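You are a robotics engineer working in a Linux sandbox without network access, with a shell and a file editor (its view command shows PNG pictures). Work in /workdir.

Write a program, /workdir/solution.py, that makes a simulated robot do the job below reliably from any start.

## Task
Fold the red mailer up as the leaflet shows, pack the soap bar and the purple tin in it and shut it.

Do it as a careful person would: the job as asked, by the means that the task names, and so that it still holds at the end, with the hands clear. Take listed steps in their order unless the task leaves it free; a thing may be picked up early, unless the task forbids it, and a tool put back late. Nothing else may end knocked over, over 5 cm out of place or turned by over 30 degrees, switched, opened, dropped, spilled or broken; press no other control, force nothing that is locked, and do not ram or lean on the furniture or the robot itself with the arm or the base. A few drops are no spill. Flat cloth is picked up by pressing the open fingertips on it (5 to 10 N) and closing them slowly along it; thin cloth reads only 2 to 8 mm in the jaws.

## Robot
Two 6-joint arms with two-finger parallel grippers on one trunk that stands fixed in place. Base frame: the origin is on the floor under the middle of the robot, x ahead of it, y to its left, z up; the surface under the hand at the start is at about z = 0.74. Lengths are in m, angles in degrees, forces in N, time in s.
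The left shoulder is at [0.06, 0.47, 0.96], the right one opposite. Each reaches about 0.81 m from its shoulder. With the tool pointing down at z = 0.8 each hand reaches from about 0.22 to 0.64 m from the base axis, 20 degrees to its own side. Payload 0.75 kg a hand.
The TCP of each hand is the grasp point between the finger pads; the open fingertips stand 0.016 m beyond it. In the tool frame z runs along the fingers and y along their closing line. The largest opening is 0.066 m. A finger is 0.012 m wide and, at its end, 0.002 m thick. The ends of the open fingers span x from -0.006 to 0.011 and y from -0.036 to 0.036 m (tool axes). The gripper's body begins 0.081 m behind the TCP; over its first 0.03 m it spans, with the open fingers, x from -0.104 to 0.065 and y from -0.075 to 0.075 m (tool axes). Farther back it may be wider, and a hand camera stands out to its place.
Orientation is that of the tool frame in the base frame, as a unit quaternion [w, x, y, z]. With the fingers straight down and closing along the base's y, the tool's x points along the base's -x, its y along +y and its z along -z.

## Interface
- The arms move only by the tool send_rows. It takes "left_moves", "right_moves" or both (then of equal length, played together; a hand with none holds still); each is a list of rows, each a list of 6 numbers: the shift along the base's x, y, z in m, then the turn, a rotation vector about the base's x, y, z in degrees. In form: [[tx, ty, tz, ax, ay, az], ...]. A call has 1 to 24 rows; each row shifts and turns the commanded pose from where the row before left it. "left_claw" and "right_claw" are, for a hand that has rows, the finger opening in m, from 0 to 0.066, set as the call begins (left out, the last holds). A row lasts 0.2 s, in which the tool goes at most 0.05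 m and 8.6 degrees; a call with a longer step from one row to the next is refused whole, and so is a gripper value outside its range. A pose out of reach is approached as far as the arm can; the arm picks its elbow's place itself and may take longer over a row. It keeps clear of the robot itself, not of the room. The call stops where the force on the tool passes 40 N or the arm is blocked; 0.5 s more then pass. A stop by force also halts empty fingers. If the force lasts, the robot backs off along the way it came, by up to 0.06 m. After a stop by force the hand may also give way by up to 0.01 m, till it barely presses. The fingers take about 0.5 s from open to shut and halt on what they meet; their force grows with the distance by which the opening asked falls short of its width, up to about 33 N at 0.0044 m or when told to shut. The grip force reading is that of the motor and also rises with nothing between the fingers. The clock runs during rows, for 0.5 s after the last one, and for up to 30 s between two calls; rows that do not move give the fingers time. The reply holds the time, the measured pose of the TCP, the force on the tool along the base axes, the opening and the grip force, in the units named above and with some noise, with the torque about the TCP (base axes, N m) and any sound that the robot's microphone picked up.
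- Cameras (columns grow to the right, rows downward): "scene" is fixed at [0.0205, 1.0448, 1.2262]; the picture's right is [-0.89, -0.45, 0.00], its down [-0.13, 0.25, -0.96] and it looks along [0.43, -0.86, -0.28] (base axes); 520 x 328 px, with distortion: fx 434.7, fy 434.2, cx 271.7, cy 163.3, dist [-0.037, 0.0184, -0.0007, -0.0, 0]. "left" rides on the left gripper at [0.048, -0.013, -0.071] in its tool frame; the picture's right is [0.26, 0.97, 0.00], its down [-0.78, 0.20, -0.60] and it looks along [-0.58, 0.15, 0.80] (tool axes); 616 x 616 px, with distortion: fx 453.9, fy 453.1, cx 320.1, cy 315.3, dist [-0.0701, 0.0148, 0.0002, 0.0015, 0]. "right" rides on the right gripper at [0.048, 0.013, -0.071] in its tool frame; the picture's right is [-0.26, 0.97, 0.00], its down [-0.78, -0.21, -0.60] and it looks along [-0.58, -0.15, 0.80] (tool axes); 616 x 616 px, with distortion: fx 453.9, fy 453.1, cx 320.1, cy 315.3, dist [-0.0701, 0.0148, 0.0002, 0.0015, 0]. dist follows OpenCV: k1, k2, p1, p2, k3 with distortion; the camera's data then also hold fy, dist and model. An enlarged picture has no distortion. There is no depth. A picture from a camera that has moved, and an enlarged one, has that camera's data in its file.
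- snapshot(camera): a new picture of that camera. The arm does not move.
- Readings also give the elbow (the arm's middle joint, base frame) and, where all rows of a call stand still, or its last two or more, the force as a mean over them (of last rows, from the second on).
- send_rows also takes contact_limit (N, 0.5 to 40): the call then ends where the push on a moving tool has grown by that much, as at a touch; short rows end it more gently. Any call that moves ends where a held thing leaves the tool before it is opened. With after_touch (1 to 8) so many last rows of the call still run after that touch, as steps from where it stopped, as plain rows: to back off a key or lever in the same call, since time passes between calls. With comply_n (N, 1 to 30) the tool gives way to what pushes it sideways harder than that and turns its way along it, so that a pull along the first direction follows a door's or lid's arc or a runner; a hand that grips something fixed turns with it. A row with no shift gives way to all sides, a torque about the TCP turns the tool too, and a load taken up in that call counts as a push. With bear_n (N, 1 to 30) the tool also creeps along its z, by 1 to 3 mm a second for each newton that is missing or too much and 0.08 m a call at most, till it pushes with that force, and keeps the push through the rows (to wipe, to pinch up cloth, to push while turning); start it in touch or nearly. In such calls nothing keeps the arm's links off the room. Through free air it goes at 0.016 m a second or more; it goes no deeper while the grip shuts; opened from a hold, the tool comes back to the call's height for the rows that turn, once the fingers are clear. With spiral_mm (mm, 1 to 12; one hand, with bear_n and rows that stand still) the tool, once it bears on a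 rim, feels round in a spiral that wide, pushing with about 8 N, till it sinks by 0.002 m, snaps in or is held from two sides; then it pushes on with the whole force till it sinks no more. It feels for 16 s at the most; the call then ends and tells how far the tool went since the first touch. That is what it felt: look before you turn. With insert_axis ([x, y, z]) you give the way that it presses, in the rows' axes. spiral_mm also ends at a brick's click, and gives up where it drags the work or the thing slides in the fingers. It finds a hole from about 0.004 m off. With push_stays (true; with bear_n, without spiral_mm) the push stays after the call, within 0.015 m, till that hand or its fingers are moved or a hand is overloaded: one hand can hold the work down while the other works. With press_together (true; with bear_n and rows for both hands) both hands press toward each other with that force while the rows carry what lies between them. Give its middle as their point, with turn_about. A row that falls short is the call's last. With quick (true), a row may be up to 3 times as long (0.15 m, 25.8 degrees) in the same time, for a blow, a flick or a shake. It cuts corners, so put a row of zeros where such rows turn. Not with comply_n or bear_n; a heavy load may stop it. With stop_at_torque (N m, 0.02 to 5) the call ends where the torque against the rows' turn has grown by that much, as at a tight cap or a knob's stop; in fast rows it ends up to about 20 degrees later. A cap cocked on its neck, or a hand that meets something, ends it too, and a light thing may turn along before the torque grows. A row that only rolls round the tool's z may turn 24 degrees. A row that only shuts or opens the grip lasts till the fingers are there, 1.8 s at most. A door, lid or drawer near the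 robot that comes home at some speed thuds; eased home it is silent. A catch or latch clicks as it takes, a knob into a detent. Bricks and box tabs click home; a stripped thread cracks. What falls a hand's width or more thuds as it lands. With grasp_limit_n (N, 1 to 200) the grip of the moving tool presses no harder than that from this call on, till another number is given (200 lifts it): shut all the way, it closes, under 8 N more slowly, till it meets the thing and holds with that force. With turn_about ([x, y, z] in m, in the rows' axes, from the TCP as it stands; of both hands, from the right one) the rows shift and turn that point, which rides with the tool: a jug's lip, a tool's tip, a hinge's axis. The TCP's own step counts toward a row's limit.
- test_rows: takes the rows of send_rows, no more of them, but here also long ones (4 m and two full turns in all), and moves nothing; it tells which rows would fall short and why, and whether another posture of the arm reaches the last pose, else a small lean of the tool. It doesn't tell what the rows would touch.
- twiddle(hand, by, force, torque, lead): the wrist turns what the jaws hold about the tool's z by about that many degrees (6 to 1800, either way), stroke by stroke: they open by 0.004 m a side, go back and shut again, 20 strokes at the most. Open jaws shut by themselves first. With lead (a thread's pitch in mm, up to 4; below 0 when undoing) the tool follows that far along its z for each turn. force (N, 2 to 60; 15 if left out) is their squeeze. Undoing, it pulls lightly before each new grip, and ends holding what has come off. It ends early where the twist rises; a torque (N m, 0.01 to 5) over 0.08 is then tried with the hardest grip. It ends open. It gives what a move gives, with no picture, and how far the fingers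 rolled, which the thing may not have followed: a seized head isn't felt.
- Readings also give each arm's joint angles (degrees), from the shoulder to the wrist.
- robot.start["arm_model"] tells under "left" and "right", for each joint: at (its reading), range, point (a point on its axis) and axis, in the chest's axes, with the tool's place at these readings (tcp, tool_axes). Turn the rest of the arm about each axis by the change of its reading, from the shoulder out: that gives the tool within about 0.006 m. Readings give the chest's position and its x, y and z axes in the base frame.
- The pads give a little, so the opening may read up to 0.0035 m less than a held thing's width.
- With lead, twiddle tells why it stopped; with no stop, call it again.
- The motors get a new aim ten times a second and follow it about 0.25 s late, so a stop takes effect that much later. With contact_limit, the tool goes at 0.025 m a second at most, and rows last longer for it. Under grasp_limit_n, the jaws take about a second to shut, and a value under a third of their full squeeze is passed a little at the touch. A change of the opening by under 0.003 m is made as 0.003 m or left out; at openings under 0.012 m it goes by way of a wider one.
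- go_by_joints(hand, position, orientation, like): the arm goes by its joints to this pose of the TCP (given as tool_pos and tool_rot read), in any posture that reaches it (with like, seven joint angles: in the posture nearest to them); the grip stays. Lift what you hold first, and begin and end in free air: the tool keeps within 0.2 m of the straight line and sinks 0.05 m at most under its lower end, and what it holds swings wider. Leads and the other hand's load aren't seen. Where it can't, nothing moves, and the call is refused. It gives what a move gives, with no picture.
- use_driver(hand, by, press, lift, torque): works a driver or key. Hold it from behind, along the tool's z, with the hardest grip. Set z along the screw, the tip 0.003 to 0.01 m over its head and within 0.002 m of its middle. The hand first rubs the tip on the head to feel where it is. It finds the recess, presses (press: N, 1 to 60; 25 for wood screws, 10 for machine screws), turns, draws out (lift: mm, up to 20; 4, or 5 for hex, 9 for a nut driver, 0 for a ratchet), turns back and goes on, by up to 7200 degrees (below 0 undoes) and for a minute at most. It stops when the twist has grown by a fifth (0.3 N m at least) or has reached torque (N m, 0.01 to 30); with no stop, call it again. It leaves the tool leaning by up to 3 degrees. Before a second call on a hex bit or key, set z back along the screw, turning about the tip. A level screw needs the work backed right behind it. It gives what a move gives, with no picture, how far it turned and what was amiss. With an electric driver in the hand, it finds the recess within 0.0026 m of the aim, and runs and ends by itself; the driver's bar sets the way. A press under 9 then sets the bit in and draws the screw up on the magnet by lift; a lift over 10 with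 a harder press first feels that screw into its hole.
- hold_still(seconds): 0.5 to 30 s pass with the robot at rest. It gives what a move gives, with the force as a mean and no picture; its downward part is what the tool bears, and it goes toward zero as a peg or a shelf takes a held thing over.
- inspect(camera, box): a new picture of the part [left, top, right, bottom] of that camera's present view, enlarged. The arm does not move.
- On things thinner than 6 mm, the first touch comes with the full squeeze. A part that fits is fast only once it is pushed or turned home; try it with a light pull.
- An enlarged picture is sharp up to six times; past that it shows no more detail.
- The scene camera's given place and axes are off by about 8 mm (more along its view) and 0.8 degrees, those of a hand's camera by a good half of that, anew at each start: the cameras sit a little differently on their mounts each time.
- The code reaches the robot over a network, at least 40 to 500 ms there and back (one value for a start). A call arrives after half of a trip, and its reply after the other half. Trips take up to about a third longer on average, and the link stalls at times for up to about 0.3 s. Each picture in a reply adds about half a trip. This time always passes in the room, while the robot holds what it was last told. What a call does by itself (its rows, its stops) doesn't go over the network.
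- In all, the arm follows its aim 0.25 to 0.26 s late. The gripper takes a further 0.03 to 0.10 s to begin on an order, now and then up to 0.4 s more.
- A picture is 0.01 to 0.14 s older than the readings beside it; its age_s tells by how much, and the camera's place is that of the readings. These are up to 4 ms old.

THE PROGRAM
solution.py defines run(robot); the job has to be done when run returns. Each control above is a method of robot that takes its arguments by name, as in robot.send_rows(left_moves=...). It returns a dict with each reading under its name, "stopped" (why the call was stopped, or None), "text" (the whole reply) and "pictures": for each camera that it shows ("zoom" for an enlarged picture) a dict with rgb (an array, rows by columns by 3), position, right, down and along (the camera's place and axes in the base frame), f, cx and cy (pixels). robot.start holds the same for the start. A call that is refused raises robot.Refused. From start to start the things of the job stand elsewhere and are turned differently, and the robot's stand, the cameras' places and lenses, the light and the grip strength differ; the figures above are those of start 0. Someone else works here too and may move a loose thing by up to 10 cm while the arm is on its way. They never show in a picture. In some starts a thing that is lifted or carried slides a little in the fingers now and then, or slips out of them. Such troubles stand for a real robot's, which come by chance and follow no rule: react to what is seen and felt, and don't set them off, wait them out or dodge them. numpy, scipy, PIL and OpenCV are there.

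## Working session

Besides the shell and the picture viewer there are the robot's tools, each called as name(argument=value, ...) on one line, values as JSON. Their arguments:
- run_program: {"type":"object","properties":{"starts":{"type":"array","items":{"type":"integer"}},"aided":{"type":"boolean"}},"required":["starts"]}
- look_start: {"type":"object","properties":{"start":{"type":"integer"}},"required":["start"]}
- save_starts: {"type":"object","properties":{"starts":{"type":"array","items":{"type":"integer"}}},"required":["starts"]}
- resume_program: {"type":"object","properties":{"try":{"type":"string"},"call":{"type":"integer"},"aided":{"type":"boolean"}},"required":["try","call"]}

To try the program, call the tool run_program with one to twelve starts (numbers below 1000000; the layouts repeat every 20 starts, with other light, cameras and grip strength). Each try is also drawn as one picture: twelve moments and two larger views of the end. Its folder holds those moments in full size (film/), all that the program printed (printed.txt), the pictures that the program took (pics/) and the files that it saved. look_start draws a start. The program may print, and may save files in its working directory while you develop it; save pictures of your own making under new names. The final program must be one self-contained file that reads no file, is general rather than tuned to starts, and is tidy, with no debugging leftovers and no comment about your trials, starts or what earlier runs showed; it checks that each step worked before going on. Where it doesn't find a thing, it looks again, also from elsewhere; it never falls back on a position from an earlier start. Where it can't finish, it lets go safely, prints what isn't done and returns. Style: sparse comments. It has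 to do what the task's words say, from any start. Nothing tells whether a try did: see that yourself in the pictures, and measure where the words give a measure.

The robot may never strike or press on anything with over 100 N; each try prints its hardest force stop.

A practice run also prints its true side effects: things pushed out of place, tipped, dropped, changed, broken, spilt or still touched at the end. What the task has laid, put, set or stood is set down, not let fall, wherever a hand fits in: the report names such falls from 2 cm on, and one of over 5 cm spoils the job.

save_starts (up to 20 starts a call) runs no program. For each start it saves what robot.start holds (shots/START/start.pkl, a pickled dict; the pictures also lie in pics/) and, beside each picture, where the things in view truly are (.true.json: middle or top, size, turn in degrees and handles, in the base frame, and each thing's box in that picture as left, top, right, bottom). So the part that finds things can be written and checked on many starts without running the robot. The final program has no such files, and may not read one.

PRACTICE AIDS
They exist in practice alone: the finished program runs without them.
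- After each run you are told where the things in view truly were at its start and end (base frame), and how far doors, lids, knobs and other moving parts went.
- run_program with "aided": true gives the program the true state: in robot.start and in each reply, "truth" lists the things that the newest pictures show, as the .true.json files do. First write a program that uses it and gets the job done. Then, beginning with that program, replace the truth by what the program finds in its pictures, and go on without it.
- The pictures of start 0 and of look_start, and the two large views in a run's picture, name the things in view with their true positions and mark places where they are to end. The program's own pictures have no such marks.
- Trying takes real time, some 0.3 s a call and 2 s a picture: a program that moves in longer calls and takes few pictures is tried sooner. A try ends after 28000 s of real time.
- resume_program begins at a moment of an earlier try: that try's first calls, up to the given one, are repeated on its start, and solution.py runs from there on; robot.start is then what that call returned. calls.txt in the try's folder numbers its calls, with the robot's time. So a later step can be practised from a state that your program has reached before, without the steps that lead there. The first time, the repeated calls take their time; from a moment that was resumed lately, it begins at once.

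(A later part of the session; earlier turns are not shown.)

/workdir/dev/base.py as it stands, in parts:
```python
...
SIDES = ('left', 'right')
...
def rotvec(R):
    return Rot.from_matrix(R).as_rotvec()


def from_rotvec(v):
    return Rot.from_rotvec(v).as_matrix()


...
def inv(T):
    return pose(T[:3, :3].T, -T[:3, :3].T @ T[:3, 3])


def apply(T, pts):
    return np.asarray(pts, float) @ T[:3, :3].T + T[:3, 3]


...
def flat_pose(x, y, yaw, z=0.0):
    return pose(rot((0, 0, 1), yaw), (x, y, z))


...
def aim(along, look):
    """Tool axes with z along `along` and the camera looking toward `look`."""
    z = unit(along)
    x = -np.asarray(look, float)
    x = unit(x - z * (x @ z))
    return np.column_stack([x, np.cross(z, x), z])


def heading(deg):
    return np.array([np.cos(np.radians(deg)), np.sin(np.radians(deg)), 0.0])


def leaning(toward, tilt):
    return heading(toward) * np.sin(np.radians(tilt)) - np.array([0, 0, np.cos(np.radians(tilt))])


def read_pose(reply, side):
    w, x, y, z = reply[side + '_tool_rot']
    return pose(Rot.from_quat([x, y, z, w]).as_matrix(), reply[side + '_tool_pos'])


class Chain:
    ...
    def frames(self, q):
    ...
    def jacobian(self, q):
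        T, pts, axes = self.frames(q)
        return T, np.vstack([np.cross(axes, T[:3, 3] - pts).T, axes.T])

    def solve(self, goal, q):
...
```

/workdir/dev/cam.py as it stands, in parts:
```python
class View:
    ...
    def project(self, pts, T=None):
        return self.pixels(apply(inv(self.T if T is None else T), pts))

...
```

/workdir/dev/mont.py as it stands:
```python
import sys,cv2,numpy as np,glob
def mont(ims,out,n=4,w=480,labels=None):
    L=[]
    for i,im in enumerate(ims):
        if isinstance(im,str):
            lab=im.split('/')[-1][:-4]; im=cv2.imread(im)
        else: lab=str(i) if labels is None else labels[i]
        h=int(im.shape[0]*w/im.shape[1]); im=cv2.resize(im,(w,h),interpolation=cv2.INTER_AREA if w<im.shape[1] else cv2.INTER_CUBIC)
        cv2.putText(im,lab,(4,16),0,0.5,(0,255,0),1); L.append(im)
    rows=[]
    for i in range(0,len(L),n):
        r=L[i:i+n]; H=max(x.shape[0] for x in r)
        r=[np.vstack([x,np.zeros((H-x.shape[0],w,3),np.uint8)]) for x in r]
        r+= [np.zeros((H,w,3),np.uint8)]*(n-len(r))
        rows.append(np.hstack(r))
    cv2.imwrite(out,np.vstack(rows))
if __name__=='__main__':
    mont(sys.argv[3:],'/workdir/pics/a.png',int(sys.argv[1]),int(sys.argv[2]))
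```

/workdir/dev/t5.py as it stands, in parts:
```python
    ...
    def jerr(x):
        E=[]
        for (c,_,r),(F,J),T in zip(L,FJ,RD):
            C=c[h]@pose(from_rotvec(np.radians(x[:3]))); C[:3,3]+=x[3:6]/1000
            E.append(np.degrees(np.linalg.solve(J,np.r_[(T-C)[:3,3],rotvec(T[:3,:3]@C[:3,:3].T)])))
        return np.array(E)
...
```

```bash
cd /workdir; cat >> dev/t5.py <<'E'
    TAU=np.array([J.T@np.r_[r_[h+'_contact_force'],r_[h+'_wrist_torque']] for (F,J),(_,_,r_) in zip(FJ,L)])
    E=np.radians(jerr(s.x))
    print(' K',np.array([np.polyfit(E[:,j],TAU[:,j],1)[0] for j in range(6)]),'corr',np.array([np.corrcoef(E[:,j],TAU[:,j])[0,1] for j in range(6)]),'tau sd',TAU.std(0),'mean',TAU.mean(0))
E
python3 dev/t5.py | grep ' K'
```

```text
 K [  8.05  12.19  91.94  -0.19 -17.22  -0.37] corr [ 0.12  0.47  0.87 -0.02 -0.26 -0.12] tau sd [0.27 0.42 0.89 0.08 0.45 0.03] mean [ 0.02  0.21  0.1  -0.    0.02 -0.  ]
 K [ 23.12  11.41  94.72  -0.33 -19.08  -0.61] corr [ 0.34  0.42  0.88 -0.03 -0.28 -0.2 ] tau sd [0.25 0.44 0.95 0.08 0.48 0.02] mean [-0.03  0.11  0.11 -0.01  0.05 -0.  ]
 K [  9.82   9.98  93.05  -0.29 -25.64  -0.22] corr [ 0.17  0.38  0.9  -0.03 -0.29 -0.08] tau sd [0.29 0.43 1.02 0.09 0.52 0.03] mean [-0.01  0.16  0.09 -0.01  0.03  0.  ]
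 K [ 14.13   8.21  84.4   -1.33 -21.81   0.25] corr [ 0.23  0.28  0.89 -0.12 -0.35  0.09] tau sd [0.24 0.47 1.02 0.08 0.51 0.02] mean [ 0.02  0.11  0.11  0.01  0.05 -0.  ]
```

```bash
cd /workdir; sed -i '$d' dev/t5.py; cat >> dev/t5.py <<'E'
    Fr=np.array([r_[h+'_contact_force'] for _,_,r_ in L]); Tq=np.array([r_[h+'_wrist_torque'] for _,_,r_ in L])
    for nm,fn in (('pinv',lambda J:np.linalg.pinv(J[:3].T)),('first3',lambda J:np.c_[np.linalg.inv(J[:3,:3].T),np.zeros((3,3))]),('full',lambda J:np.linalg.inv(J.T)[:3])):
        A=np.array([np.c_[fn(J)*e,fn(J)] for (F,J),e in zip(FJ,E)]).reshape(-1,12)
        k=np.linalg.lstsq(A,Fr.ravel(),rcond=1e-6)[0]; print(' K',nm,k[:6],np.std(A@k-Fr.ravel()))
E
python3 dev/t5.py | grep ' K'
```

```text
 K pinv [     8.07     22.83    103.88     89.11     31.01 -52003.43] 0.8794984975902698
 K first3 [ 7.53 22.05 59.62  0.    0.    0.  ] 0.9580334898018701
 K full [10.46 32.17 42.55  0.87  7.68 -0.8 ] 0.7914393842029009
 K pinv [    33.95     24.61    119.33    110.44     50.35 -23251.85] 0.8729638472179228
 K first3 [21.82 24.07 59.65  0.   -0.    0.  ] 1.0071047418432362
 K full [14.93 33.66 43.5   4.43  8.55 -2.36] 0.7777220480297855
 K pinv [    14.4      24.29    105.27     57.69     62.07 -29832.17] 0.9954070882434821
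 K first3 [ 8.21 24.05 57.88  0.    0.    0.  ] 1.0831545275149006
 K full [16.91 35.39 43.58  8.04  2.73 -5.61] 0.8255281701979041
 K pinv [    21.91     23.85     96.16    103.36     32.47 -47950.76] 0.9792377619369098
 K first3 [11.76 22.79 51.04 -0.    0.    0.  ] 1.0694091024172132
 K full [10.27 32.56 39.3  -7.8   6.69  1.79] 0.8154694866806207
```

```bash
cd /workdir
cat > dev/hand.py <<'E'


FRICTION = np.array([0.16, 0.98, 0.48, 0.22, 0.30, 0.23])
STIFFNESS = np.array([45.0, 45.0, 45.0, 10.0, 10.0, 10.0])
TIP = 0.016


def blend(A, B, t):
    return pose(from_rotvec(rotvec(B[:3, :3] @ A[:3, :3].T) * t) @ A[:3, :3], A[:3, 3] + (B[:3, 3] - A[:3, 3]) * t)


def gap(A, B):
    return np.r_[B[:3, 3] - A[:3, 3], rotvec(B[:3, :3] @ A[:3, :3].T)]


def shifted(T, d):
    return pose(T[:3, :3], T[:3, 3] + d)


def at_tip(R, p, y=0.0):
    """Pose of the TCP that puts the fingertip lying `y` along the closing line at `p`."""
    return pose(R, np.asarray(p, float) - R @ (0, y, TIP))


class Hand:
    """One arm: its calibration, and the command that makes its soft joints reach a wanted pose."""

    def __init__(self, start, side):
        self.side = side
        self.sign = 1 if side == 'left' else -1
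        self.chain = Chain(start, side)
        self.offset = np.zeros(6)
        self.command = read_pose(start, side)
        self.q = self.q_command = self.chain.at.copy()
        self.play = np.zeros(6)
        self.sag = np.r_[0.002, 0.002, 0.008, np.zeros(3), np.radians([0.2, 0.9, 0.5, 0, 0, 0])]
        self.sag_cov = np.diag(np.r_[[0.004] * 3, np.radians([1.5] * 3), np.radians([0.4] * 6)] ** 2)
        self.push = np.zeros(3)
        self.opening = start[side + '_width']
        self.take(start)
        self.goal = self.pose()
        self.q_goal = self.q.copy()

    def take(self, reply):
        s = self.side
        self.read = read_pose(reply, s)
        self.q = self.chain.solve(self.read, np.array(reply[s + '_joint angles'])[self.chain.keep])[0]
        self.force = np.array(reply.get(s + '_mean force', reply[s + '_contact_force']))
        self.width = reply[s + '_width']

    def pose(self):
        return self.chain.frames(self.q + self.offset)[0]

    def tip(self, y=0.0):
        return apply(self.pose(), (0, y, TIP))

    def sag_map(self, T, J):
        M = np.zeros((6, 12))
        M[:3, :3], M[3:, 3:6], M[:, 6:] = np.eye(3), T[:3, :3], J
        return M

    def learn(self):
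        T, J = self.chain.jacobian(self.q)
        M = self.sag_map(T, J)
        miss = gap(self.command, T) - J @ np.radians(self.play) - M @ self.sag
        self.sag_cov[6:, 6:] += np.eye(6) * np.radians(0.08) ** 2
        S = M @ self.sag_cov @ M.T + J @ J.T * np.radians(0.2) ** 2 + np.eye(6) * 1e-8
        G = self.sag_cov @ M.T @ np.linalg.inv(S)
        self.sag += G @ miss
        self.sag_cov -= G @ M @ self.sag_cov

    def row(self, goal, push, ease=False):
        q, miss = self.chain.solve(goal, self.q_goal + self.offset)
        if miss > 0.003:
            raise Trouble('the %s hand cannot reach %s' % (self.side, np.round(goal[:3, 3], 3)))
        q -= self.offset
        self.play = np.clip(self.play - 6 * (q - self.q_goal), -FRICTION, FRICTION)
        self.goal, self.q_goal, self.push = goal, q, push
        T, J = self.chain.jacobian(q)
        torque = J.T @ np.r_[push, np.cross(T[:3, 2] * TIP, push)]
        lead = J @ (torque / STIFFNESS - np.radians(self.play)) - self.sag_map(T, J) @ self.sag
        step = gap(self.command, pose(from_rotvec(lead[3:]) @ T[:3, :3], T[:3, 3] + lead[:3]))
        step /= max(1.0, np.linalg.norm(step[:3]) / 0.049, np.degrees(np.linalg.norm(step[3:])) / 8.5)
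        self.command = pose(from_rotvec(step[3:]) @ self.command[:3, :3], self.command[:3, 3] + step[:3])
        return [float(x) for x in np.r_[step[:3], np.degrees(step[3:])]]


class Trouble(Exception):
    pass


class Arms:
    def __init__(self, robot):
        self.robot = robot
        self.left, self.right = (Hand(robot.start, s) for s in SIDES)
        self.hands = (self.left, self.right)
        self.heard = []

    def move(self, paths, speed=0.15, grip=None, push=None, rest=0, free=False):
        """Play lists of poses, one list for each hand; the push goes over to `push` on the way."""
        grip, push = grip or {}, push or {}
        paths = {h: [h.goal] + (p if isinstance(p, list) else [p]) for h, p in paths.items()}
        for h in list(grip) + list(push):
            paths.setdefault(h, [h.goal, h.goal])
        marks = {}
        for h, p in paths.items():
            d = [gap(a, b) for a, b in zip(p, p[1:])]
            marks[h] = np.cumsum([0] + [max(np.linalg.norm(x[:3]) / (0.2 * speed), np.degrees(np.linalg.norm(x[3:])) / 6, 1e-6) for x in d])
        n = int(np.ceil(max([m[-1] for m in marks.values()] + [np.linalg.norm(push[h] - h.push) / 1.5 for h in push] + [1])))
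        rows = {}
        for h, p in paths.items():
            first, last = h.push, np.array(push.get(h, h.push), float)
            rows[h] = []
            for t in list(np.arange(1, n + 1) / n) + [1.0] * rest:
                s = np.interp(t * marks[h][-1], marks[h], np.arange(len(p)))
                i = min(int(s), len(p) - 2)
                rows[h].append(h.row(blend(p[i], p[i + 1], s - i), first + (last - first) * t))
        for k in range(0, n + rest, 24):
            args = {h.side + '_moves': r[k:k + 24] for h, r in rows.items()}
            if k == 0:
                args.update({h.side + '_claw': float(w) for h, w in grip.items()})
            self.take(self.robot.send_rows(**args))
        for h, w in grip.items():
            h.opening = w
        if free:
            for h in paths:
                h.learn()

    def take(self, reply):
        self.reply = reply
        for h in self.hands:
            h.take(reply)

    def settle(self, hands, within=0.0012, tries=3):
        for _ in range(tries):
            off = [h for h in hands if np.linalg.norm(h.tip() - apply(h.goal, (0, 0, TIP))) > within]
            if not off:
                return
            for h in off:
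                h.q_goal = h.q.copy()
            self.move({h: h.goal for h in off}, rest=1, free=True)
E
cat > dev/dbg.py <<'E'


import pickle, os
np.set_printoptions(suppress=True, linewidth=200, precision=1)
LOGF = open('log.txt', 'w')
def log(*a):
    print(*a, file=LOGF, flush=True)
PIV = {'front wall': (-54, 0), 'back wall': (54, 0), 'left outer wall': (0, 88.3), 'right outer wall': (0, -88.3)}
SHORT = {'front wall': 'F', 'back wall': 'B', 'lid': 'lid', 'tuck flap': 'tuck'}
for s_, c_ in (('left', 'l'), ('right', 'r')):
    SHORT.update({s_ + ' front ear': c_ + 'Fe', s_ + ' back ear': c_ + 'Be', s_ + ' outer wall': c_ + 'O', s_ + ' wall top': c_ + 'T', s_ + ' inner wall': c_ + 'I', s_ + ' lid wing': c_ + 'W'})
def truth(reply):
    T = {t['name']: t for t in reply['truth']}
    m = T['red mailer']
    B = flat_pose(m['centre'][0], m['centre'][1], m['yaw'] + 90, 0.74)
    ang = {SHORT[n[11:]]: t['now'] for n, t in T.items() if n[11:] in SHORT}
    return B, ang, m, T
def show(arms, tag, B=None):
    s = tag
    for h in arms.hands:
        p = h.tip(); g = apply(h.goal, (0, 0, TIP))
        if B is not None: p, g = apply(inv(B), p), apply(inv(B), g)
        s += ' | %s tip%s e%s F%s w%.1f' % (h.side[0], p * 1000, (p - g) * 1000, h.force, h.width * 1000)
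    r = arms.reply
    extra = [l for l in r['text'].split('\n') if not any(l.startswith(k) for k in ('time', 'left_', 'right_', 'chest', 'left joints', 'right joints'))]
    log(s, extra or '', r['stopped'] or '')
def state(arms, cams=('scene',)):
    A = {}
    for c in cams:
        r = arms.robot.snapshot(camera=c)
        B, ang, m, T = truth(r); A.update(ang)
    log('   box', m['centre'], m['yaw'] + 90, 'tilt', m['tilt'], ' '.join('%s=%d' % (k, A[k]) for k in SHORT.values() if k in A and abs(A[k]) > 0.5), 'unseen', [k for k in SHORT.values() if k not in A])
    return B, A
def zoom(arms, p=(0.38, 0, 0.79), r=0.2):
    v = View(arms.robot.start['pictures']['scene'])
    c = v.project(np.array(p)); d = r * v.K[0, 0] / np.linalg.norm(v.T[:3, 3] - p)
    box = [max(0, c[0] - d), max(0, c[1] - d * .63), min(519, c[0] + d), min(327, c[1] + d * .63)]
    return arms.robot.inspect(camera='scene', box=[int(x) for x in box])
E
cat > dev/mk.sh <<'E'
#!/bin/bash
cd /workdir; cat dev/base.py dev/cam.py dev/hand.py dev/dbg.py "$@" > solution.py; python3 -m py_compile solution.py
E
chmod +x dev/mk.sh
cat > dev/exp3.py <<'E'

def run(robot):
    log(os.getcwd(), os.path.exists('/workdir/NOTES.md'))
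    A = Arms(robot); L, R = A.hands
    L.offset[:] = [0.4, 0.4, 0.1, -0.9, -0.9, 0.8]; R.offset[:] = [0.8, -0.4, 1.3, -1.1, -3.2, 2.2]
    for h in A.hands: h.goal = h.pose()
    B = flat_pose(0.3629, 0.002, -7.263, 0.74)
    def P(u, v, w): return apply(B, np.array([u, v, w]) / 1000)
    def O(to, tilt, look): return B[:3, :3] @ aim(leaning(to, tilt), heading(look))
    def go(p, **k): A.move(p, free=True, **k); A.settle(list(p))
    go({h: pose(aim((0, 0, -1), heading(-h.sign * 45)), (0.28, h.sign * 0.33, 1.0)) for h in A.hands}); show(A, 'home', B)
    go({R: at_tip(O(90, 55, 90), P(0, -120, 90)), L: at_tip(O(-90, 0, -90), P(0, 110, 70))}); show(A, 'look', B)
    robot.snapshot(camera='right')
    go({L: at_tip(O(-90, 0, 0), P(0, 110, 70))}); show(A, 'look', B)
    robot.snapshot(camera='right')
    go({L: at_tip(O(-90, 10, -90), P(0, -20, 15)), R: at_tip(O(90, 25, 0), P(0, -215, 15))}, grip={L: 0.0, R: 0.0}); show(A, 'pre', B)
    for w in (8, 4, 0):
        A.move({L: at_tip(O(-90, 10, -90), P(0, -20, w + 2)), R: at_tip(O(90, 25, 0), P(0, -215, w))}, speed=.03, rest=1); show(A, 'down', B)
    for f in (1, 2, 4, 6):
        A.move({}, push={L: (0, 0, -f), R: (0, 0, -min(f, 1))}, rest=2); show(A, 'press %d' % f, B)
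        log('  jerr', np.degrees(np.linalg.solve(L.chain.jacobian(L.q)[1], gap(L.command, L.read))), A.reply['left_wrist_torque'])
    zoom(A, P(0, -150, 30), .15)
    for v in (-208, -202, -196, -190, -180, -170):
        A.move({R: at_tip(O(90, 25, 0), P(0, v, 0))}, speed=.03, rest=1); show(A, 'in', B); state(A)
    zoom(A, P(0, -150, 30), .15)
    for w in (5, 10, 20, 30):
        A.move({R: at_tip(O(90, 25, 0), P(0, -170, w))}, speed=.03, rest=1, push={R: (0, 0, 0)}); show(A, 'up', B); state(A)
    zoom(A, P(0, -150, 30), .15)
E
dev/mk.sh dev/exp3.py
```

```text
(no output)
```

run_program(starts=[1], aided=true)

```text
start 1: the program ran to its end; ended at 45 s after 45 calls; force stops 1, the hardest at 41 N; side effects: gift box is still touched; picture: runs/006_start1/film.png
truly, at the start (base frame, m): red mailer middle [0.363, 0.002, 0.741], turned -97.0 degrees; soap bar middle [0.655, 0.265, 0.749], turned -63.0 degrees; red mailer inside top [0.367, 0.001, 0.743], turned -97.0 degrees; purple tin middle [0.62, -0.215, 0.749], turned 115.0 degrees; red mailer right outer wall middle [0.348, -0.113, 0.741], turned to -0.0 degrees (shut 90.0, open 0.0); red mailer right wall top middle [0.345, -0.144, 0.741], turned to 0.0 degrees (shut 90.0, open 0.0); red mailer right front ear middle [0.27, -0.096, 0.741], turned to -0.0 degrees (shut 90.0, open 0.0); red mailer right inner wall middle [0.341, -0.174, 0.741], turned to 0.0 degrees (shut 90.0, open 0.0); red mailer right back ear middle [0.429, -0.116, 0.741], turned to 0.0 degrees (shut 90.0, open 0.0); red mailer front wall middle [0.282, 0.012, 0.741], turned to 0.0 degrees (shut 90.0, open 0.0); red mailer back wall middle [0.444, -0.008, 0.741], turned to -0.0 degrees (shut 90.0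, open 0.0); red mailer right lid wing middle [0.512, -0.115, 0.741], turned to 0.0 degrees (shut 90.0, open 0.0); red mailer lid middle [0.523, -0.018, 0.741], turned to -0.0 degrees (shut 90.0, open 0.0); red mailer left outer wall middle [0.378, 0.117, 0.741], turned to -0.0 degrees (shut 90.0, open 0.0); red mailer left front ear middle [0.297, 0.12, 0.741], turned to -0.0 degrees (shut 90.0, open 0.0); red mailer left back ear middle [0.456, 0.1, 0.741], turned to 0.0 degrees (shut 90.0, open 0.0)
truly, at the end (base frame, m): red mailer middle [0.365, 0.011, 0.741], turned -98.0 degrees; soap bar middle [0.655, 0.265, 0.749], turned -63.0 degrees; red mailer inside top [0.369, 0.01, 0.743], turned -98.0 degrees; purple tin middle [0.62, -0.215, 0.749], turned 115.0 degrees; red mailer right inner wall middle [0.34, -0.164, 0.741], turned to 0.0 degrees (shut 90.0, open 0.0); red mailer right wall top middle [0.344, -0.134, 0.742], turned to -0.0 degrees (shut 90.0, open 0.0); red mailer back wall middle [0.446, 0.0, 0.741], turned to -0.0 degrees (shut 90.0, open 0.0); red mailer front wall middle [0.285, 0.022, 0.742], turned to 0.0 degrees (shut 90.0, open 0.0); red mailer right outer wall middle [0.349, -0.104, 0.742], turned to 0.0 degrees (shut 90.0, open 0.0); red mailer right back ear middle [0.429, -0.108, 0.742], turned to 0.0 degrees (shut 90.0, open 0.0); red mailer right front ear middle [0.27, -0.085, 0.742], turned to 0.0 degrees (shut 90.0, open 0.0); red mailer left outer wall middle [0.381, 0.126, 0.742], turned to 0.0 degrees (shut 90.0, open 0.0); red mailer left front ear middle [0.301, 0.13, 0.742], turned to 0.0 degrees (shut 90.0, open 0.0); red mailer lid middle [0.525, -0.012, 0.741], turned to 0.0 degrees (shut 90.0, open 0.0); red mailer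 left wall top middle [0.386, 0.156, 0.742], turned to 0.0 degrees (shut 90.0, open 0.0); red mailer right lid wing middle [0.512, -0.108, 0.742], turned to 0.0 degrees (shut 90.0, open 0.0)
truly, parts that move: red mailer right outer wall turns from 90 (shut) to 0 (open) degrees: -0 at the start, -0 to -0 on the way, 0 at the end; red mailer right wall top turns from 90 (shut) to 0 (open) degrees: 0 at the start, 0 to 0 on the way, -0 at the end; red mailer right front ear turns from 90 (shut) to 0 (open) degrees: -0 at the start, -0 to -0 on the way, 0 at the end; red mailer right inner wall turns from 90 (shut) to 0 (open) degrees: 0 at the start, 0 to 0 on the way, 0 at the end; red mailer right back ear turns from 90 (shut) to 0 (open) degrees: 0 at the start, 0 to 0 on the way, 0 at the end; red mailer front wall turns from 90 (shut) to 0 (open) degrees: 0 at the start, 0 to 0 on the way, 0 at the end; red mailer back wall turns from 90 (shut) to 0 (open) degrees: -0 at the start, -0 to -0 on the way, -0 at the end; red mailer right lid wing turns from 90 (shut) to 0 (open) degrees: 0 at the start, 0 to 0 on the way, 0 at the end
```

```bash
cd /workdir; R=$(ls -d runs/* | tail -1); cat $R/log.txt | cut -c1-250; python3 dev/mont.py 3 600 $(ls $R/pics/*_right.png | tail -2) $R/pics/*zoom.png
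```

```text
/workdir/runs/006_start1 True
home | l tip[-123.6  314.9  243.9] e[ 0.1  0.  -0.1] F[ 1.4 -0.7 -0.1] w66.1 | r tip[ -39.7 -339.4  243.2] e[ 0.5  0.4 -0.8] F[ 2.5  0.7 -0.5] w66.1  
look | l tip[ -0.7 110.9  67. ] e[-0.7  0.9 -3. ] F[ 1.8 -1.7 -2.2] w66.1 | r tip[  -0.2 -119.8   88.8] e[-0.2  0.2 -1.2] F[-0.1 -0.5  0.5] w66.1  
look | l tip[  1.1 108.1  72.5] e[ 1.1 -1.9  2.5] F[-0.3  1.3 -2.5] w66.1 | r tip[  -0.6 -120.8   88.1] e[-0.6 -0.8 -1.9] F[-0.5  0.4  2.4] w66.1  
pre | l tip[  0.2 -20.4  16. ] e[ 0.2 -0.4  1. ] F[-3.5  3.6  1. ] w0.0 | r tip[  -0.1 -215.    14.2] e[-0.1  0.  -0.8] F[-0.3  0.2 -1.2] w0.0  
down | l tip[  2.1 -21.6  12. ] e[ 2.1 -1.6  2. ] F[-1.2  0.6  0.6] w0.0 | r tip[   2.  -216.1    7.5] e[ 2.  -1.1 -0.5] F[-1.4 -1.6  2.1] w0.0  
down | l tip[  2.  -21.7   9. ] e[ 2.  -1.7  3. ] F[-0.6  0.8  1.5] w0.0 | r tip[   1.9 -215.1    4.4] e[ 1.9 -0.1  0.4] F[-1.1 -0.2  2. ] w0.0  
down | l tip[  1.5 -21.3   3.6] e[ 1.5 -1.3  1.6] F[-1.5  1.6  1.3] w0.0 | r tip[   1.6 -215.6   -0.2] e[ 1.6 -0.6 -0.2] F[-1.  -0.8  1.6] w0.0  
press 1 | l tip[  1.5 -21.2   3.3] e[ 1.5 -1.2  1.3] F[-0.4  0.9  9.6] w0.0 | r tip[   1.6 -215.6   -1. ] e[ 1.6 -0.6 -1. ] F[-2.1 -1.5  6.5] w0.0  
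  jerr [ 0.1 -1.7  1.7  0.2 -1.2  0.2] [0.22, 0.07, -0.03]
press 2 | l tip[  1.5 -21.2   3.3] e[ 1.5 -1.2  1.3] F[-0.2  0.1 16.3] w0.0 | r tip[   1.7 -215.6   -1. ] e[ 1.7 -0.6 -1. ] F[-3.5 -2.4  9.8] w0.0  
  jerr [ 0.1 -2.5  1.5  0.3 -1.5  0.2] [0.11, 0.01, 0.02]
press 4 | l tip[  1.4 -21.2   3.2] e[ 1.4 -1.2  1.2] F[ 0.8 -2.9 25.3] w0.0 | r tip[   1.7 -215.5   -1. ] e[ 1.7 -0.5 -1. ] F[-3.6 -2.7 10.7] w0.0  
  jerr [ 0.2 -3.9  0.5  0.3 -1.5  0.3] [0.13, 0.01, 0.0]
press 6 | l tip[  1.3 -21.4   3.2] e[ 1.3 -1.4  1.2] F[ 1.7 -4.3 34.5] w0.0 | r tip[   1.8 -215.5   -1.1] e[ 1.8 -0.5 -1.1] F[-3.1 -3.9 10.7] w0.0  
  jerr [ 0.1 -5.3 -0.3  0.8 -1.8 -0.1] [0.19, 0.0, -0.01]
in | l tip[  1.5 -21.1   3.1] e[ 1.5 -1.1  1.1] F[ 2.1 -5.2 35.1] w0.0 | r tip[   1.9 -215.3   -1.1] e[ 1.9 -7.3 -1.1] F[-10.1 -19.   24.5] w0.0  
   box [0.363, 0.002, 0.741] -7.0 tilt 0  unseen ['tuck', 'lI', 'lW', 'rW']
in | l tip[  1.5 -21.1   3.1] e[ 1.5 -1.1  1.1] F[ 1.4 -3.8 39.6] w0.0 | r tip[   3.1 -211.5   -0.9] e[ 3.1 -9.5 -0.9] F[ -8.2 -17.8  19.9] w0.0  
   box [0.363, 0.002, 0.741] -7.0 tilt 0  unseen ['tuck', 'lI', 'lW', 'rW']
in | l tip[  2.4 -21.    3.5] e[ 2.4 -1.   1.5] F[-0.4 -1.1  1.6] w0.3 | r tip[   4.1 -204.7   -1. ] e[ 4.1 -8.7 -1. ] F[-3.  -2.7  6.3] w0.0 ['stops so far: 1, the hardest at 41 N', 'stopped in row 3 (left hand): the force on the tool passed its lim
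   box [0.363, 0.002, 0.741] -7.0 tilt 0  unseen ['tuck', 'lI', 'lW', 'rW']
in | l tip[  2.3 -21.    3.5] e[ 2.3 -1.   1.5] F[0.4 0.5 0.5] w0.0 | r tip[   4.  -204.7   -0.8] e[  4.  -14.7  -0.8] F[-2.8 -7.4  4.7] w0.0 ['stops so far: 1, the hardest at 41 N'] 
   box [0.363, 0.002, 0.741] -7.0 tilt 0  unseen ['tuck', 'lI', 'lW', 'rW']
in | l tip[  2.5 -21.    3.6] e[ 2.5 -1.   1.6] F[ 0.6 -0.6  0.8] w0.0 | r tip[   4.4 -190.7    2.5] e[  4.4 -10.7   2.5] F[-2.3 -2.1  2.2] w0.0 ['stops so far: 1, the hardest at 41 N'] 
   box [0.365, 0.011, 0.742] -8.0 tilt 0  unseen ['tuck', 'lI', 'lW', 'rW']
in | l tip[  2.5 -20.9   3.6] e[ 2.5 -0.9  1.6] F[ 0.5 -0.6 -0.1] w0.0 | r tip[   4.6 -181.8    2.2] e[  4.6 -11.8   2.2] F[-2.2 -1.9  3.3] w0.0 ['stops so far: 1, the hardest at 41 N'] 
   box [0.365, 0.011, 0.741] -8.0 tilt 0  unseen ['tuck', 'lI', 'lW', 'rW']
up | l tip[  2.5 -20.9   3.5] e[ 2.5 -0.9  1.5] F[0.4 0.1 0. ] w0.0 | r tip[   3.4 -179.2    9.9] e[ 3.4 -9.2  4.9] F[ 1.4  0.8 -2.8] w0.0 ['stops so far: 1, the hardest at 41 N'] 
   box [0.365, 0.011, 0.741] -8.0 tilt 0  unseen ['tuck', 'lI', 'lW', 'rW']
up | l tip[  2.5 -20.9   3.5] e[ 2.5 -0.9  1.5] F[0.7 0.5 1.5] w0.0 | r tip[   4.8 -177.7   15. ] e[ 4.8 -7.7  5. ] F[ 2.4  1.1 -3.3] w0.0 ['stops so far: 1, the hardest at 41 N'] 
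   box [0.365, 0.011, 0.741] -8.0 tilt 0  unseen ['tuck', 'lI', 'lW', 'rW']
up | l tip[  2.4 -20.9   3.5] e[ 2.4 -0.9  1.5] F[ 0.8 -0.2  0.7] w0.0 | r tip[   3.6 -179.    24.6] e[ 3.6 -9.   4.6] F[ 2.9  1.5 -2.1] w0.0 ['stops so far: 1, the hardest at 41 N'] 
   box [0.365, 0.011, 0.741] -8.0 tilt 0  unseen ['tuck', 'lI', 'lW', 'rW']
up | l tip[  2.4 -20.9   3.5] e[ 2.4 -0.9  1.5] F[-0.1 -0.7  0.9] w0.0 | r tip[   3.1 -179.3   34.4] e[ 3.1 -9.3  4.4] F[ 2.   1.5 -1.9] w0.0 ['stops so far: 1, the hardest at 41 N'] 
   box [0.365, 0.011, 0.741] -8.0 tilt 0  unseen ['tuck', 'lI', 'lW', 'rW']
```

View /workdir/pics/a.png

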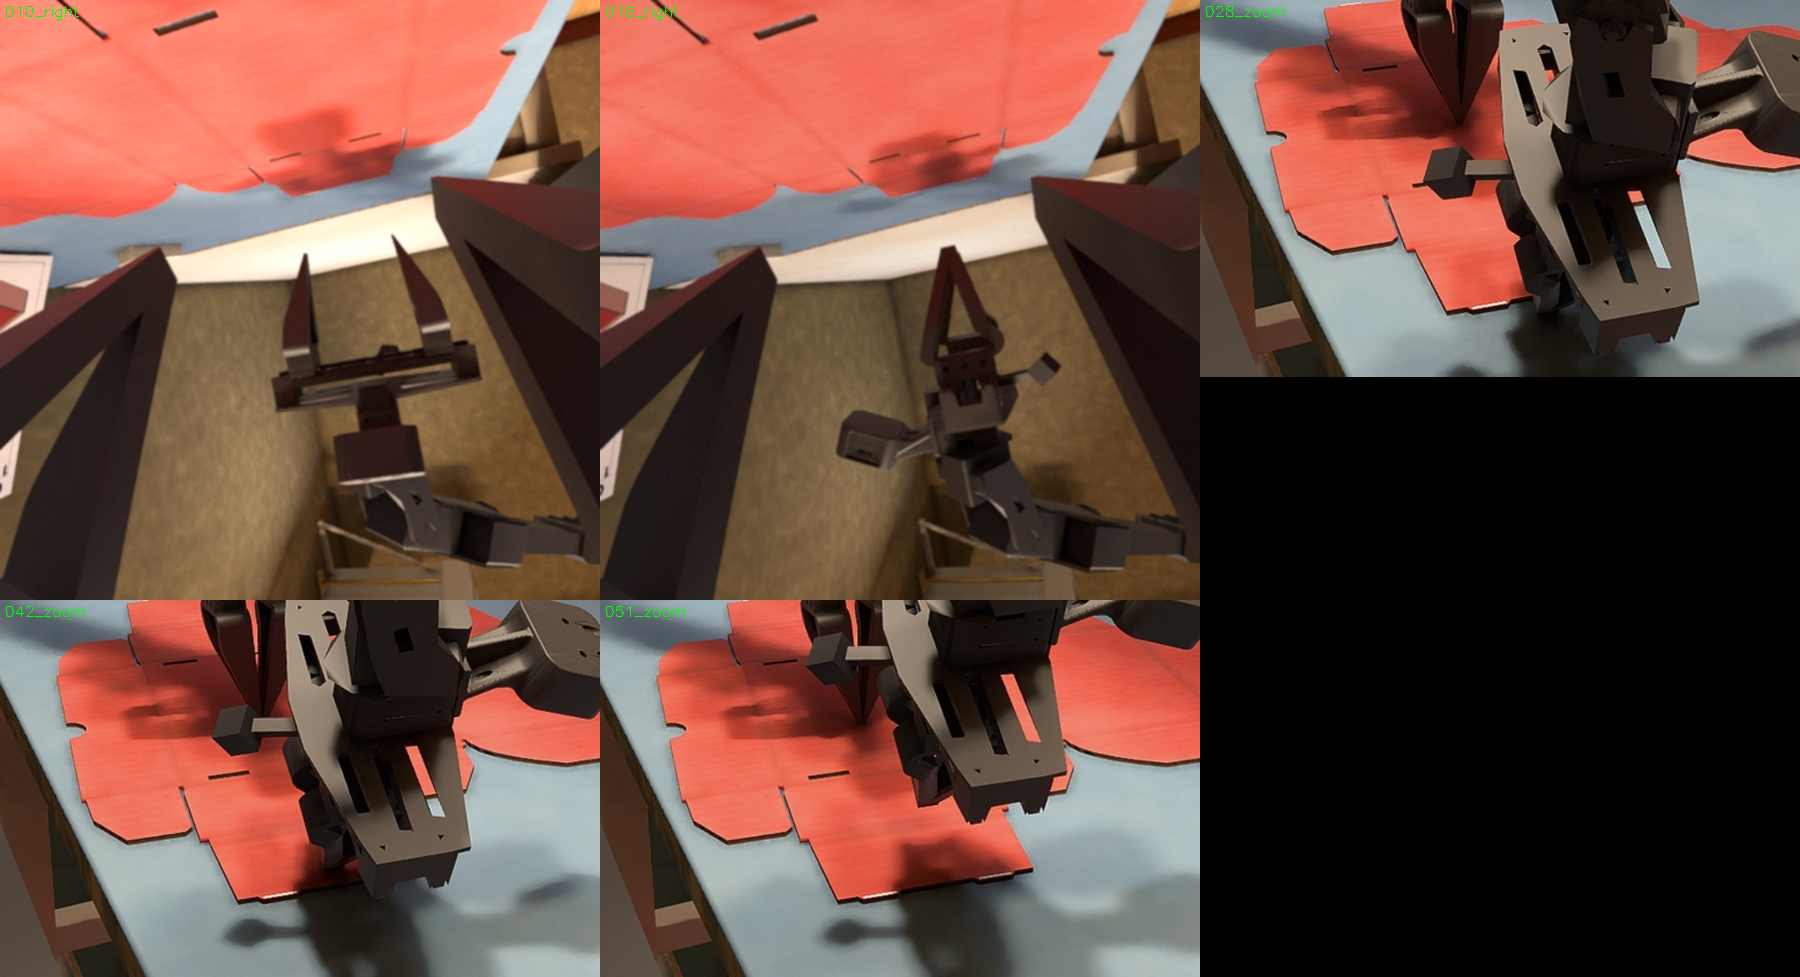

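```bash
cd /workdir; sed -i 's/^STIFFNESS = .*/STIFFNESS = np.array([150.0, 230.0, 220.0, 30.0, 37.0, 10.0])/' dev/hand.py; cat > dev/exp4.py <<'E'

def run(robot):
    A = Arms(robot); L, R = A.hands
    L.offset[:] = [0.4, 0.4, 0.1, -0.9, -0.9, 0.8]; R.offset[:] = [0.8, -0.4, 1.3, -1.1, -3.2, 2.2]
    for h in A.hands: h.goal = h.pose()
    B = flat_pose(0.3629, 0.002, -7.263, 0.74)
    def P(u, v, w): return apply(B, np.array([u, v, w]) / 1000)
    def O(to, tilt, look): return B[:3, :3] @ aim(leaning(to, tilt), heading(look))
    def go(p, **k): A.move(p, free=True, **k); A.settle(list(p))
    D = []
    def rec(tag):
        show(A, tag + ' t=%.1f' % A.reply['time'], B)
        D.append((tag, A.reply['time'], [(h.command.copy(), h.read.copy(), h.q.copy(), h.force.copy(), A.reply[h.side + '_wrist_torque'], h.sag.copy()) for h in A.hands]))
    go({h: pose(aim((0, 0, -1), heading(-h.sign * 45)), (0.28, h.sign * 0.33, 1.0)) for h in A.hands}, grip={L: 0, R: 0})
    for oL, oR in (((-90, 10, -90), (90, 25, 0)), ((-60, 35, -10), (60, 0, 60))):
        def G(du, dv, w): return {L: at_tip(O(*oL), P(du, 60 + dv, w + 3)), R: at_tip(O(*oR), P(du, -240 + dv, w - 1))}
        go(G(0, 0, 40)); go(G(0, 0, 10)); rec('above')
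        for w in (2, 0, -2, -4, -6, -9):
            A.move(G(0, 0, w), speed=.03, rest=1); rec('w%d' % w)
        for s in (0.5, 2, 5, 10):
            A.take(robot.hold_still(seconds=s)); rec('hold')
        for du, dv in ((0, 0), (2, 0), (4, 0), (0, 0), (-4, 0), (0, 0), (0, 2), (0, 4), (0, 0), (0, -4), (0, 0)):
            A.move(G(du, dv, -6), speed=.03, rest=2); rec('d%d,%d' % (du, dv))
        for w in (-3, -1, 1, 3, 10):
            A.move(G(0, 0, w), speed=.03, rest=1); rec('w%d' % w)
        for s in (2, 10):
            A.take(robot.hold_still(seconds=s)); rec('hold')
        go(G(0, 0, 40))
    pickle.dump(D, open('log.pkl', 'wb'))
E
dev/mk.sh dev/exp4.py
```

```text
(no output)
```

run_program(starts=[1])

```text
start 1: the program ran to its end; ended at 151 s after 84 calls; force stops 1, the hardest at 41 N; side effects: none; picture: runs/007_start1/film.png
truly, at the start (base frame, m): red mailer middle [0.363, 0.002, 0.741], turned -97.0 degrees; soap bar middle [0.655, 0.265, 0.749], turned -63.0 degrees; red mailer inside top [0.367, 0.001, 0.743], turned -97.0 degrees; purple tin middle [0.62, -0.215, 0.749], turned 115.0 degrees; red mailer right outer wall middle [0.348, -0.113, 0.741], turned to -0.0 degrees (shut 90.0, open 0.0); red mailer right wall top middle [0.345, -0.144, 0.741], turned to 0.0 degrees (shut 90.0, open 0.0); red mailer right front ear middle [0.27, -0.096, 0.741], turned to -0.0 degrees (shut 90.0, open 0.0); red mailer right inner wall middle [0.341, -0.174, 0.741], turned to 0.0 degrees (shut 90.0, open 0.0); red mailer right back ear middle [0.429, -0.116, 0.741], turned to 0.0 degrees (shut 90.0, open 0.0); red mailer front wall middle [0.282, 0.012, 0.741], turned to 0.0 degrees (shut 90.0, open 0.0); red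 mailer back wall middle [0.444, -0.008, 0.741], turned to -0.0 degrees (shut 90.0, open 0.0); red mailer right lid wing middle [0.512, -0.115, 0.741], turned to 0.0 degrees (shut 90.0, open 0.0); red mailer lid middle [0.523, -0.018, 0.741], turned to -0.0 degrees (shut 90.0, open 0.0); red mailer left outer wall middle [0.378, 0.117, 0.741], turned to -0.0 degrees (shut 90.0, open 0.0); red mailer left front ear middle [0.297, 0.12, 0.741], turned to -0.0 degrees (shut 90.0, open 0.0); red mailer left back ear middle [0.456, 0.1, 0.741], turned to 0.0 degrees (shut 90.0, open 0.0)
truly, at the end (base frame, m): red mailer middle [0.363, -0.002, 0.742], turned -97.0 degrees; soap bar middle [0.655, 0.265, 0.749], turned -63.0 degrees; red mailer inside top [0.367, -0.003, 0.743], turned -97.0 degrees; purple tin middle [0.62, -0.215, 0.749], turned 115.0 degrees; red mailer left outer wall middle [0.378, 0.113, 0.742], turned to 0.0 degrees (shut 90.0, open 0.0); red mailer right inner wall middle [0.342, -0.178, 0.742], turned to -0.0 degrees (shut 90.0, open 0.0); red mailer left wall top middle [0.382, 0.144, 0.742], turned to -0.0 degrees (shut 90.0, open 0.0); red mailer left front ear middle [0.297, 0.116, 0.742], turned to 0.0 degrees (shut 90.0, open 0.0); red mailer right wall top middle [0.345, -0.148, 0.742], turned to 0.0 degrees (shut 90.0, open 0.0); red mailer left inner wall middle [0.385, 0.174, 0.742], turned to -0.0 degrees (shut 90.0, open 0.0); red mailer front wall middle [0.283, 0.008, 0.742], turned to 0.0 degrees (shut 90.0, open 0.0); red mailer back wall middle [0.445, -0.012, 0.742], turned to -0.0 degrees (shut 90.0, open 0.0); red mailer right outer wall middle [0.349, -0.117, 0.742], turned to 0.0 degrees (shut 90.0, open 0.0); orange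 salt slab middle [0.33, -0.384, 0.753], turned -94.0 degrees; red mailer right front ear middle [0.271, -0.1, 0.742], turned to 0.0 degrees (shut 90.0, open 0.0); red mailer right back ear middle [0.43, -0.12, 0.742], turned to 0.0 degrees (shut 90.0, open 0.0)
truly, parts that move: red mailer right outer wall turns from 90 (shut) to 0 (open) degrees: -0 at the start, -0 to -0 on the way, 0 at the end; red mailer right wall top turns from 90 (shut) to 0 (open) degrees: 0 at the start, 0 to 0 on the way, 0 at the end; red mailer right front ear turns from 90 (shut) to 0 (open) degrees: -0 at the start, -0 to -0 on the way, 0 at the end; red mailer right inner wall turns from 90 (shut) to 0 (open) degrees: 0 at the start, 0 to 0 on the way, -0 at the end; red mailer right back ear turns from 90 (shut) to 0 (open) degrees: 0 at the start, 0 to 0 on the way, 0 at the end; red mailer front wall turns from 90 (shut) to 0 (open) degrees: 0 at the start, 0 to 0 on the way, 0 at the end; red mailer back wall turns from 90 (shut) to 0 (open) degrees: -0 at the start, -0 to -0 on the way, -0 at the end; red mailer right lid wing turns from 90 (shut) to 0 (open) degrees: 0 at the start, 0 to 0 on the way, 0 at the end
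```

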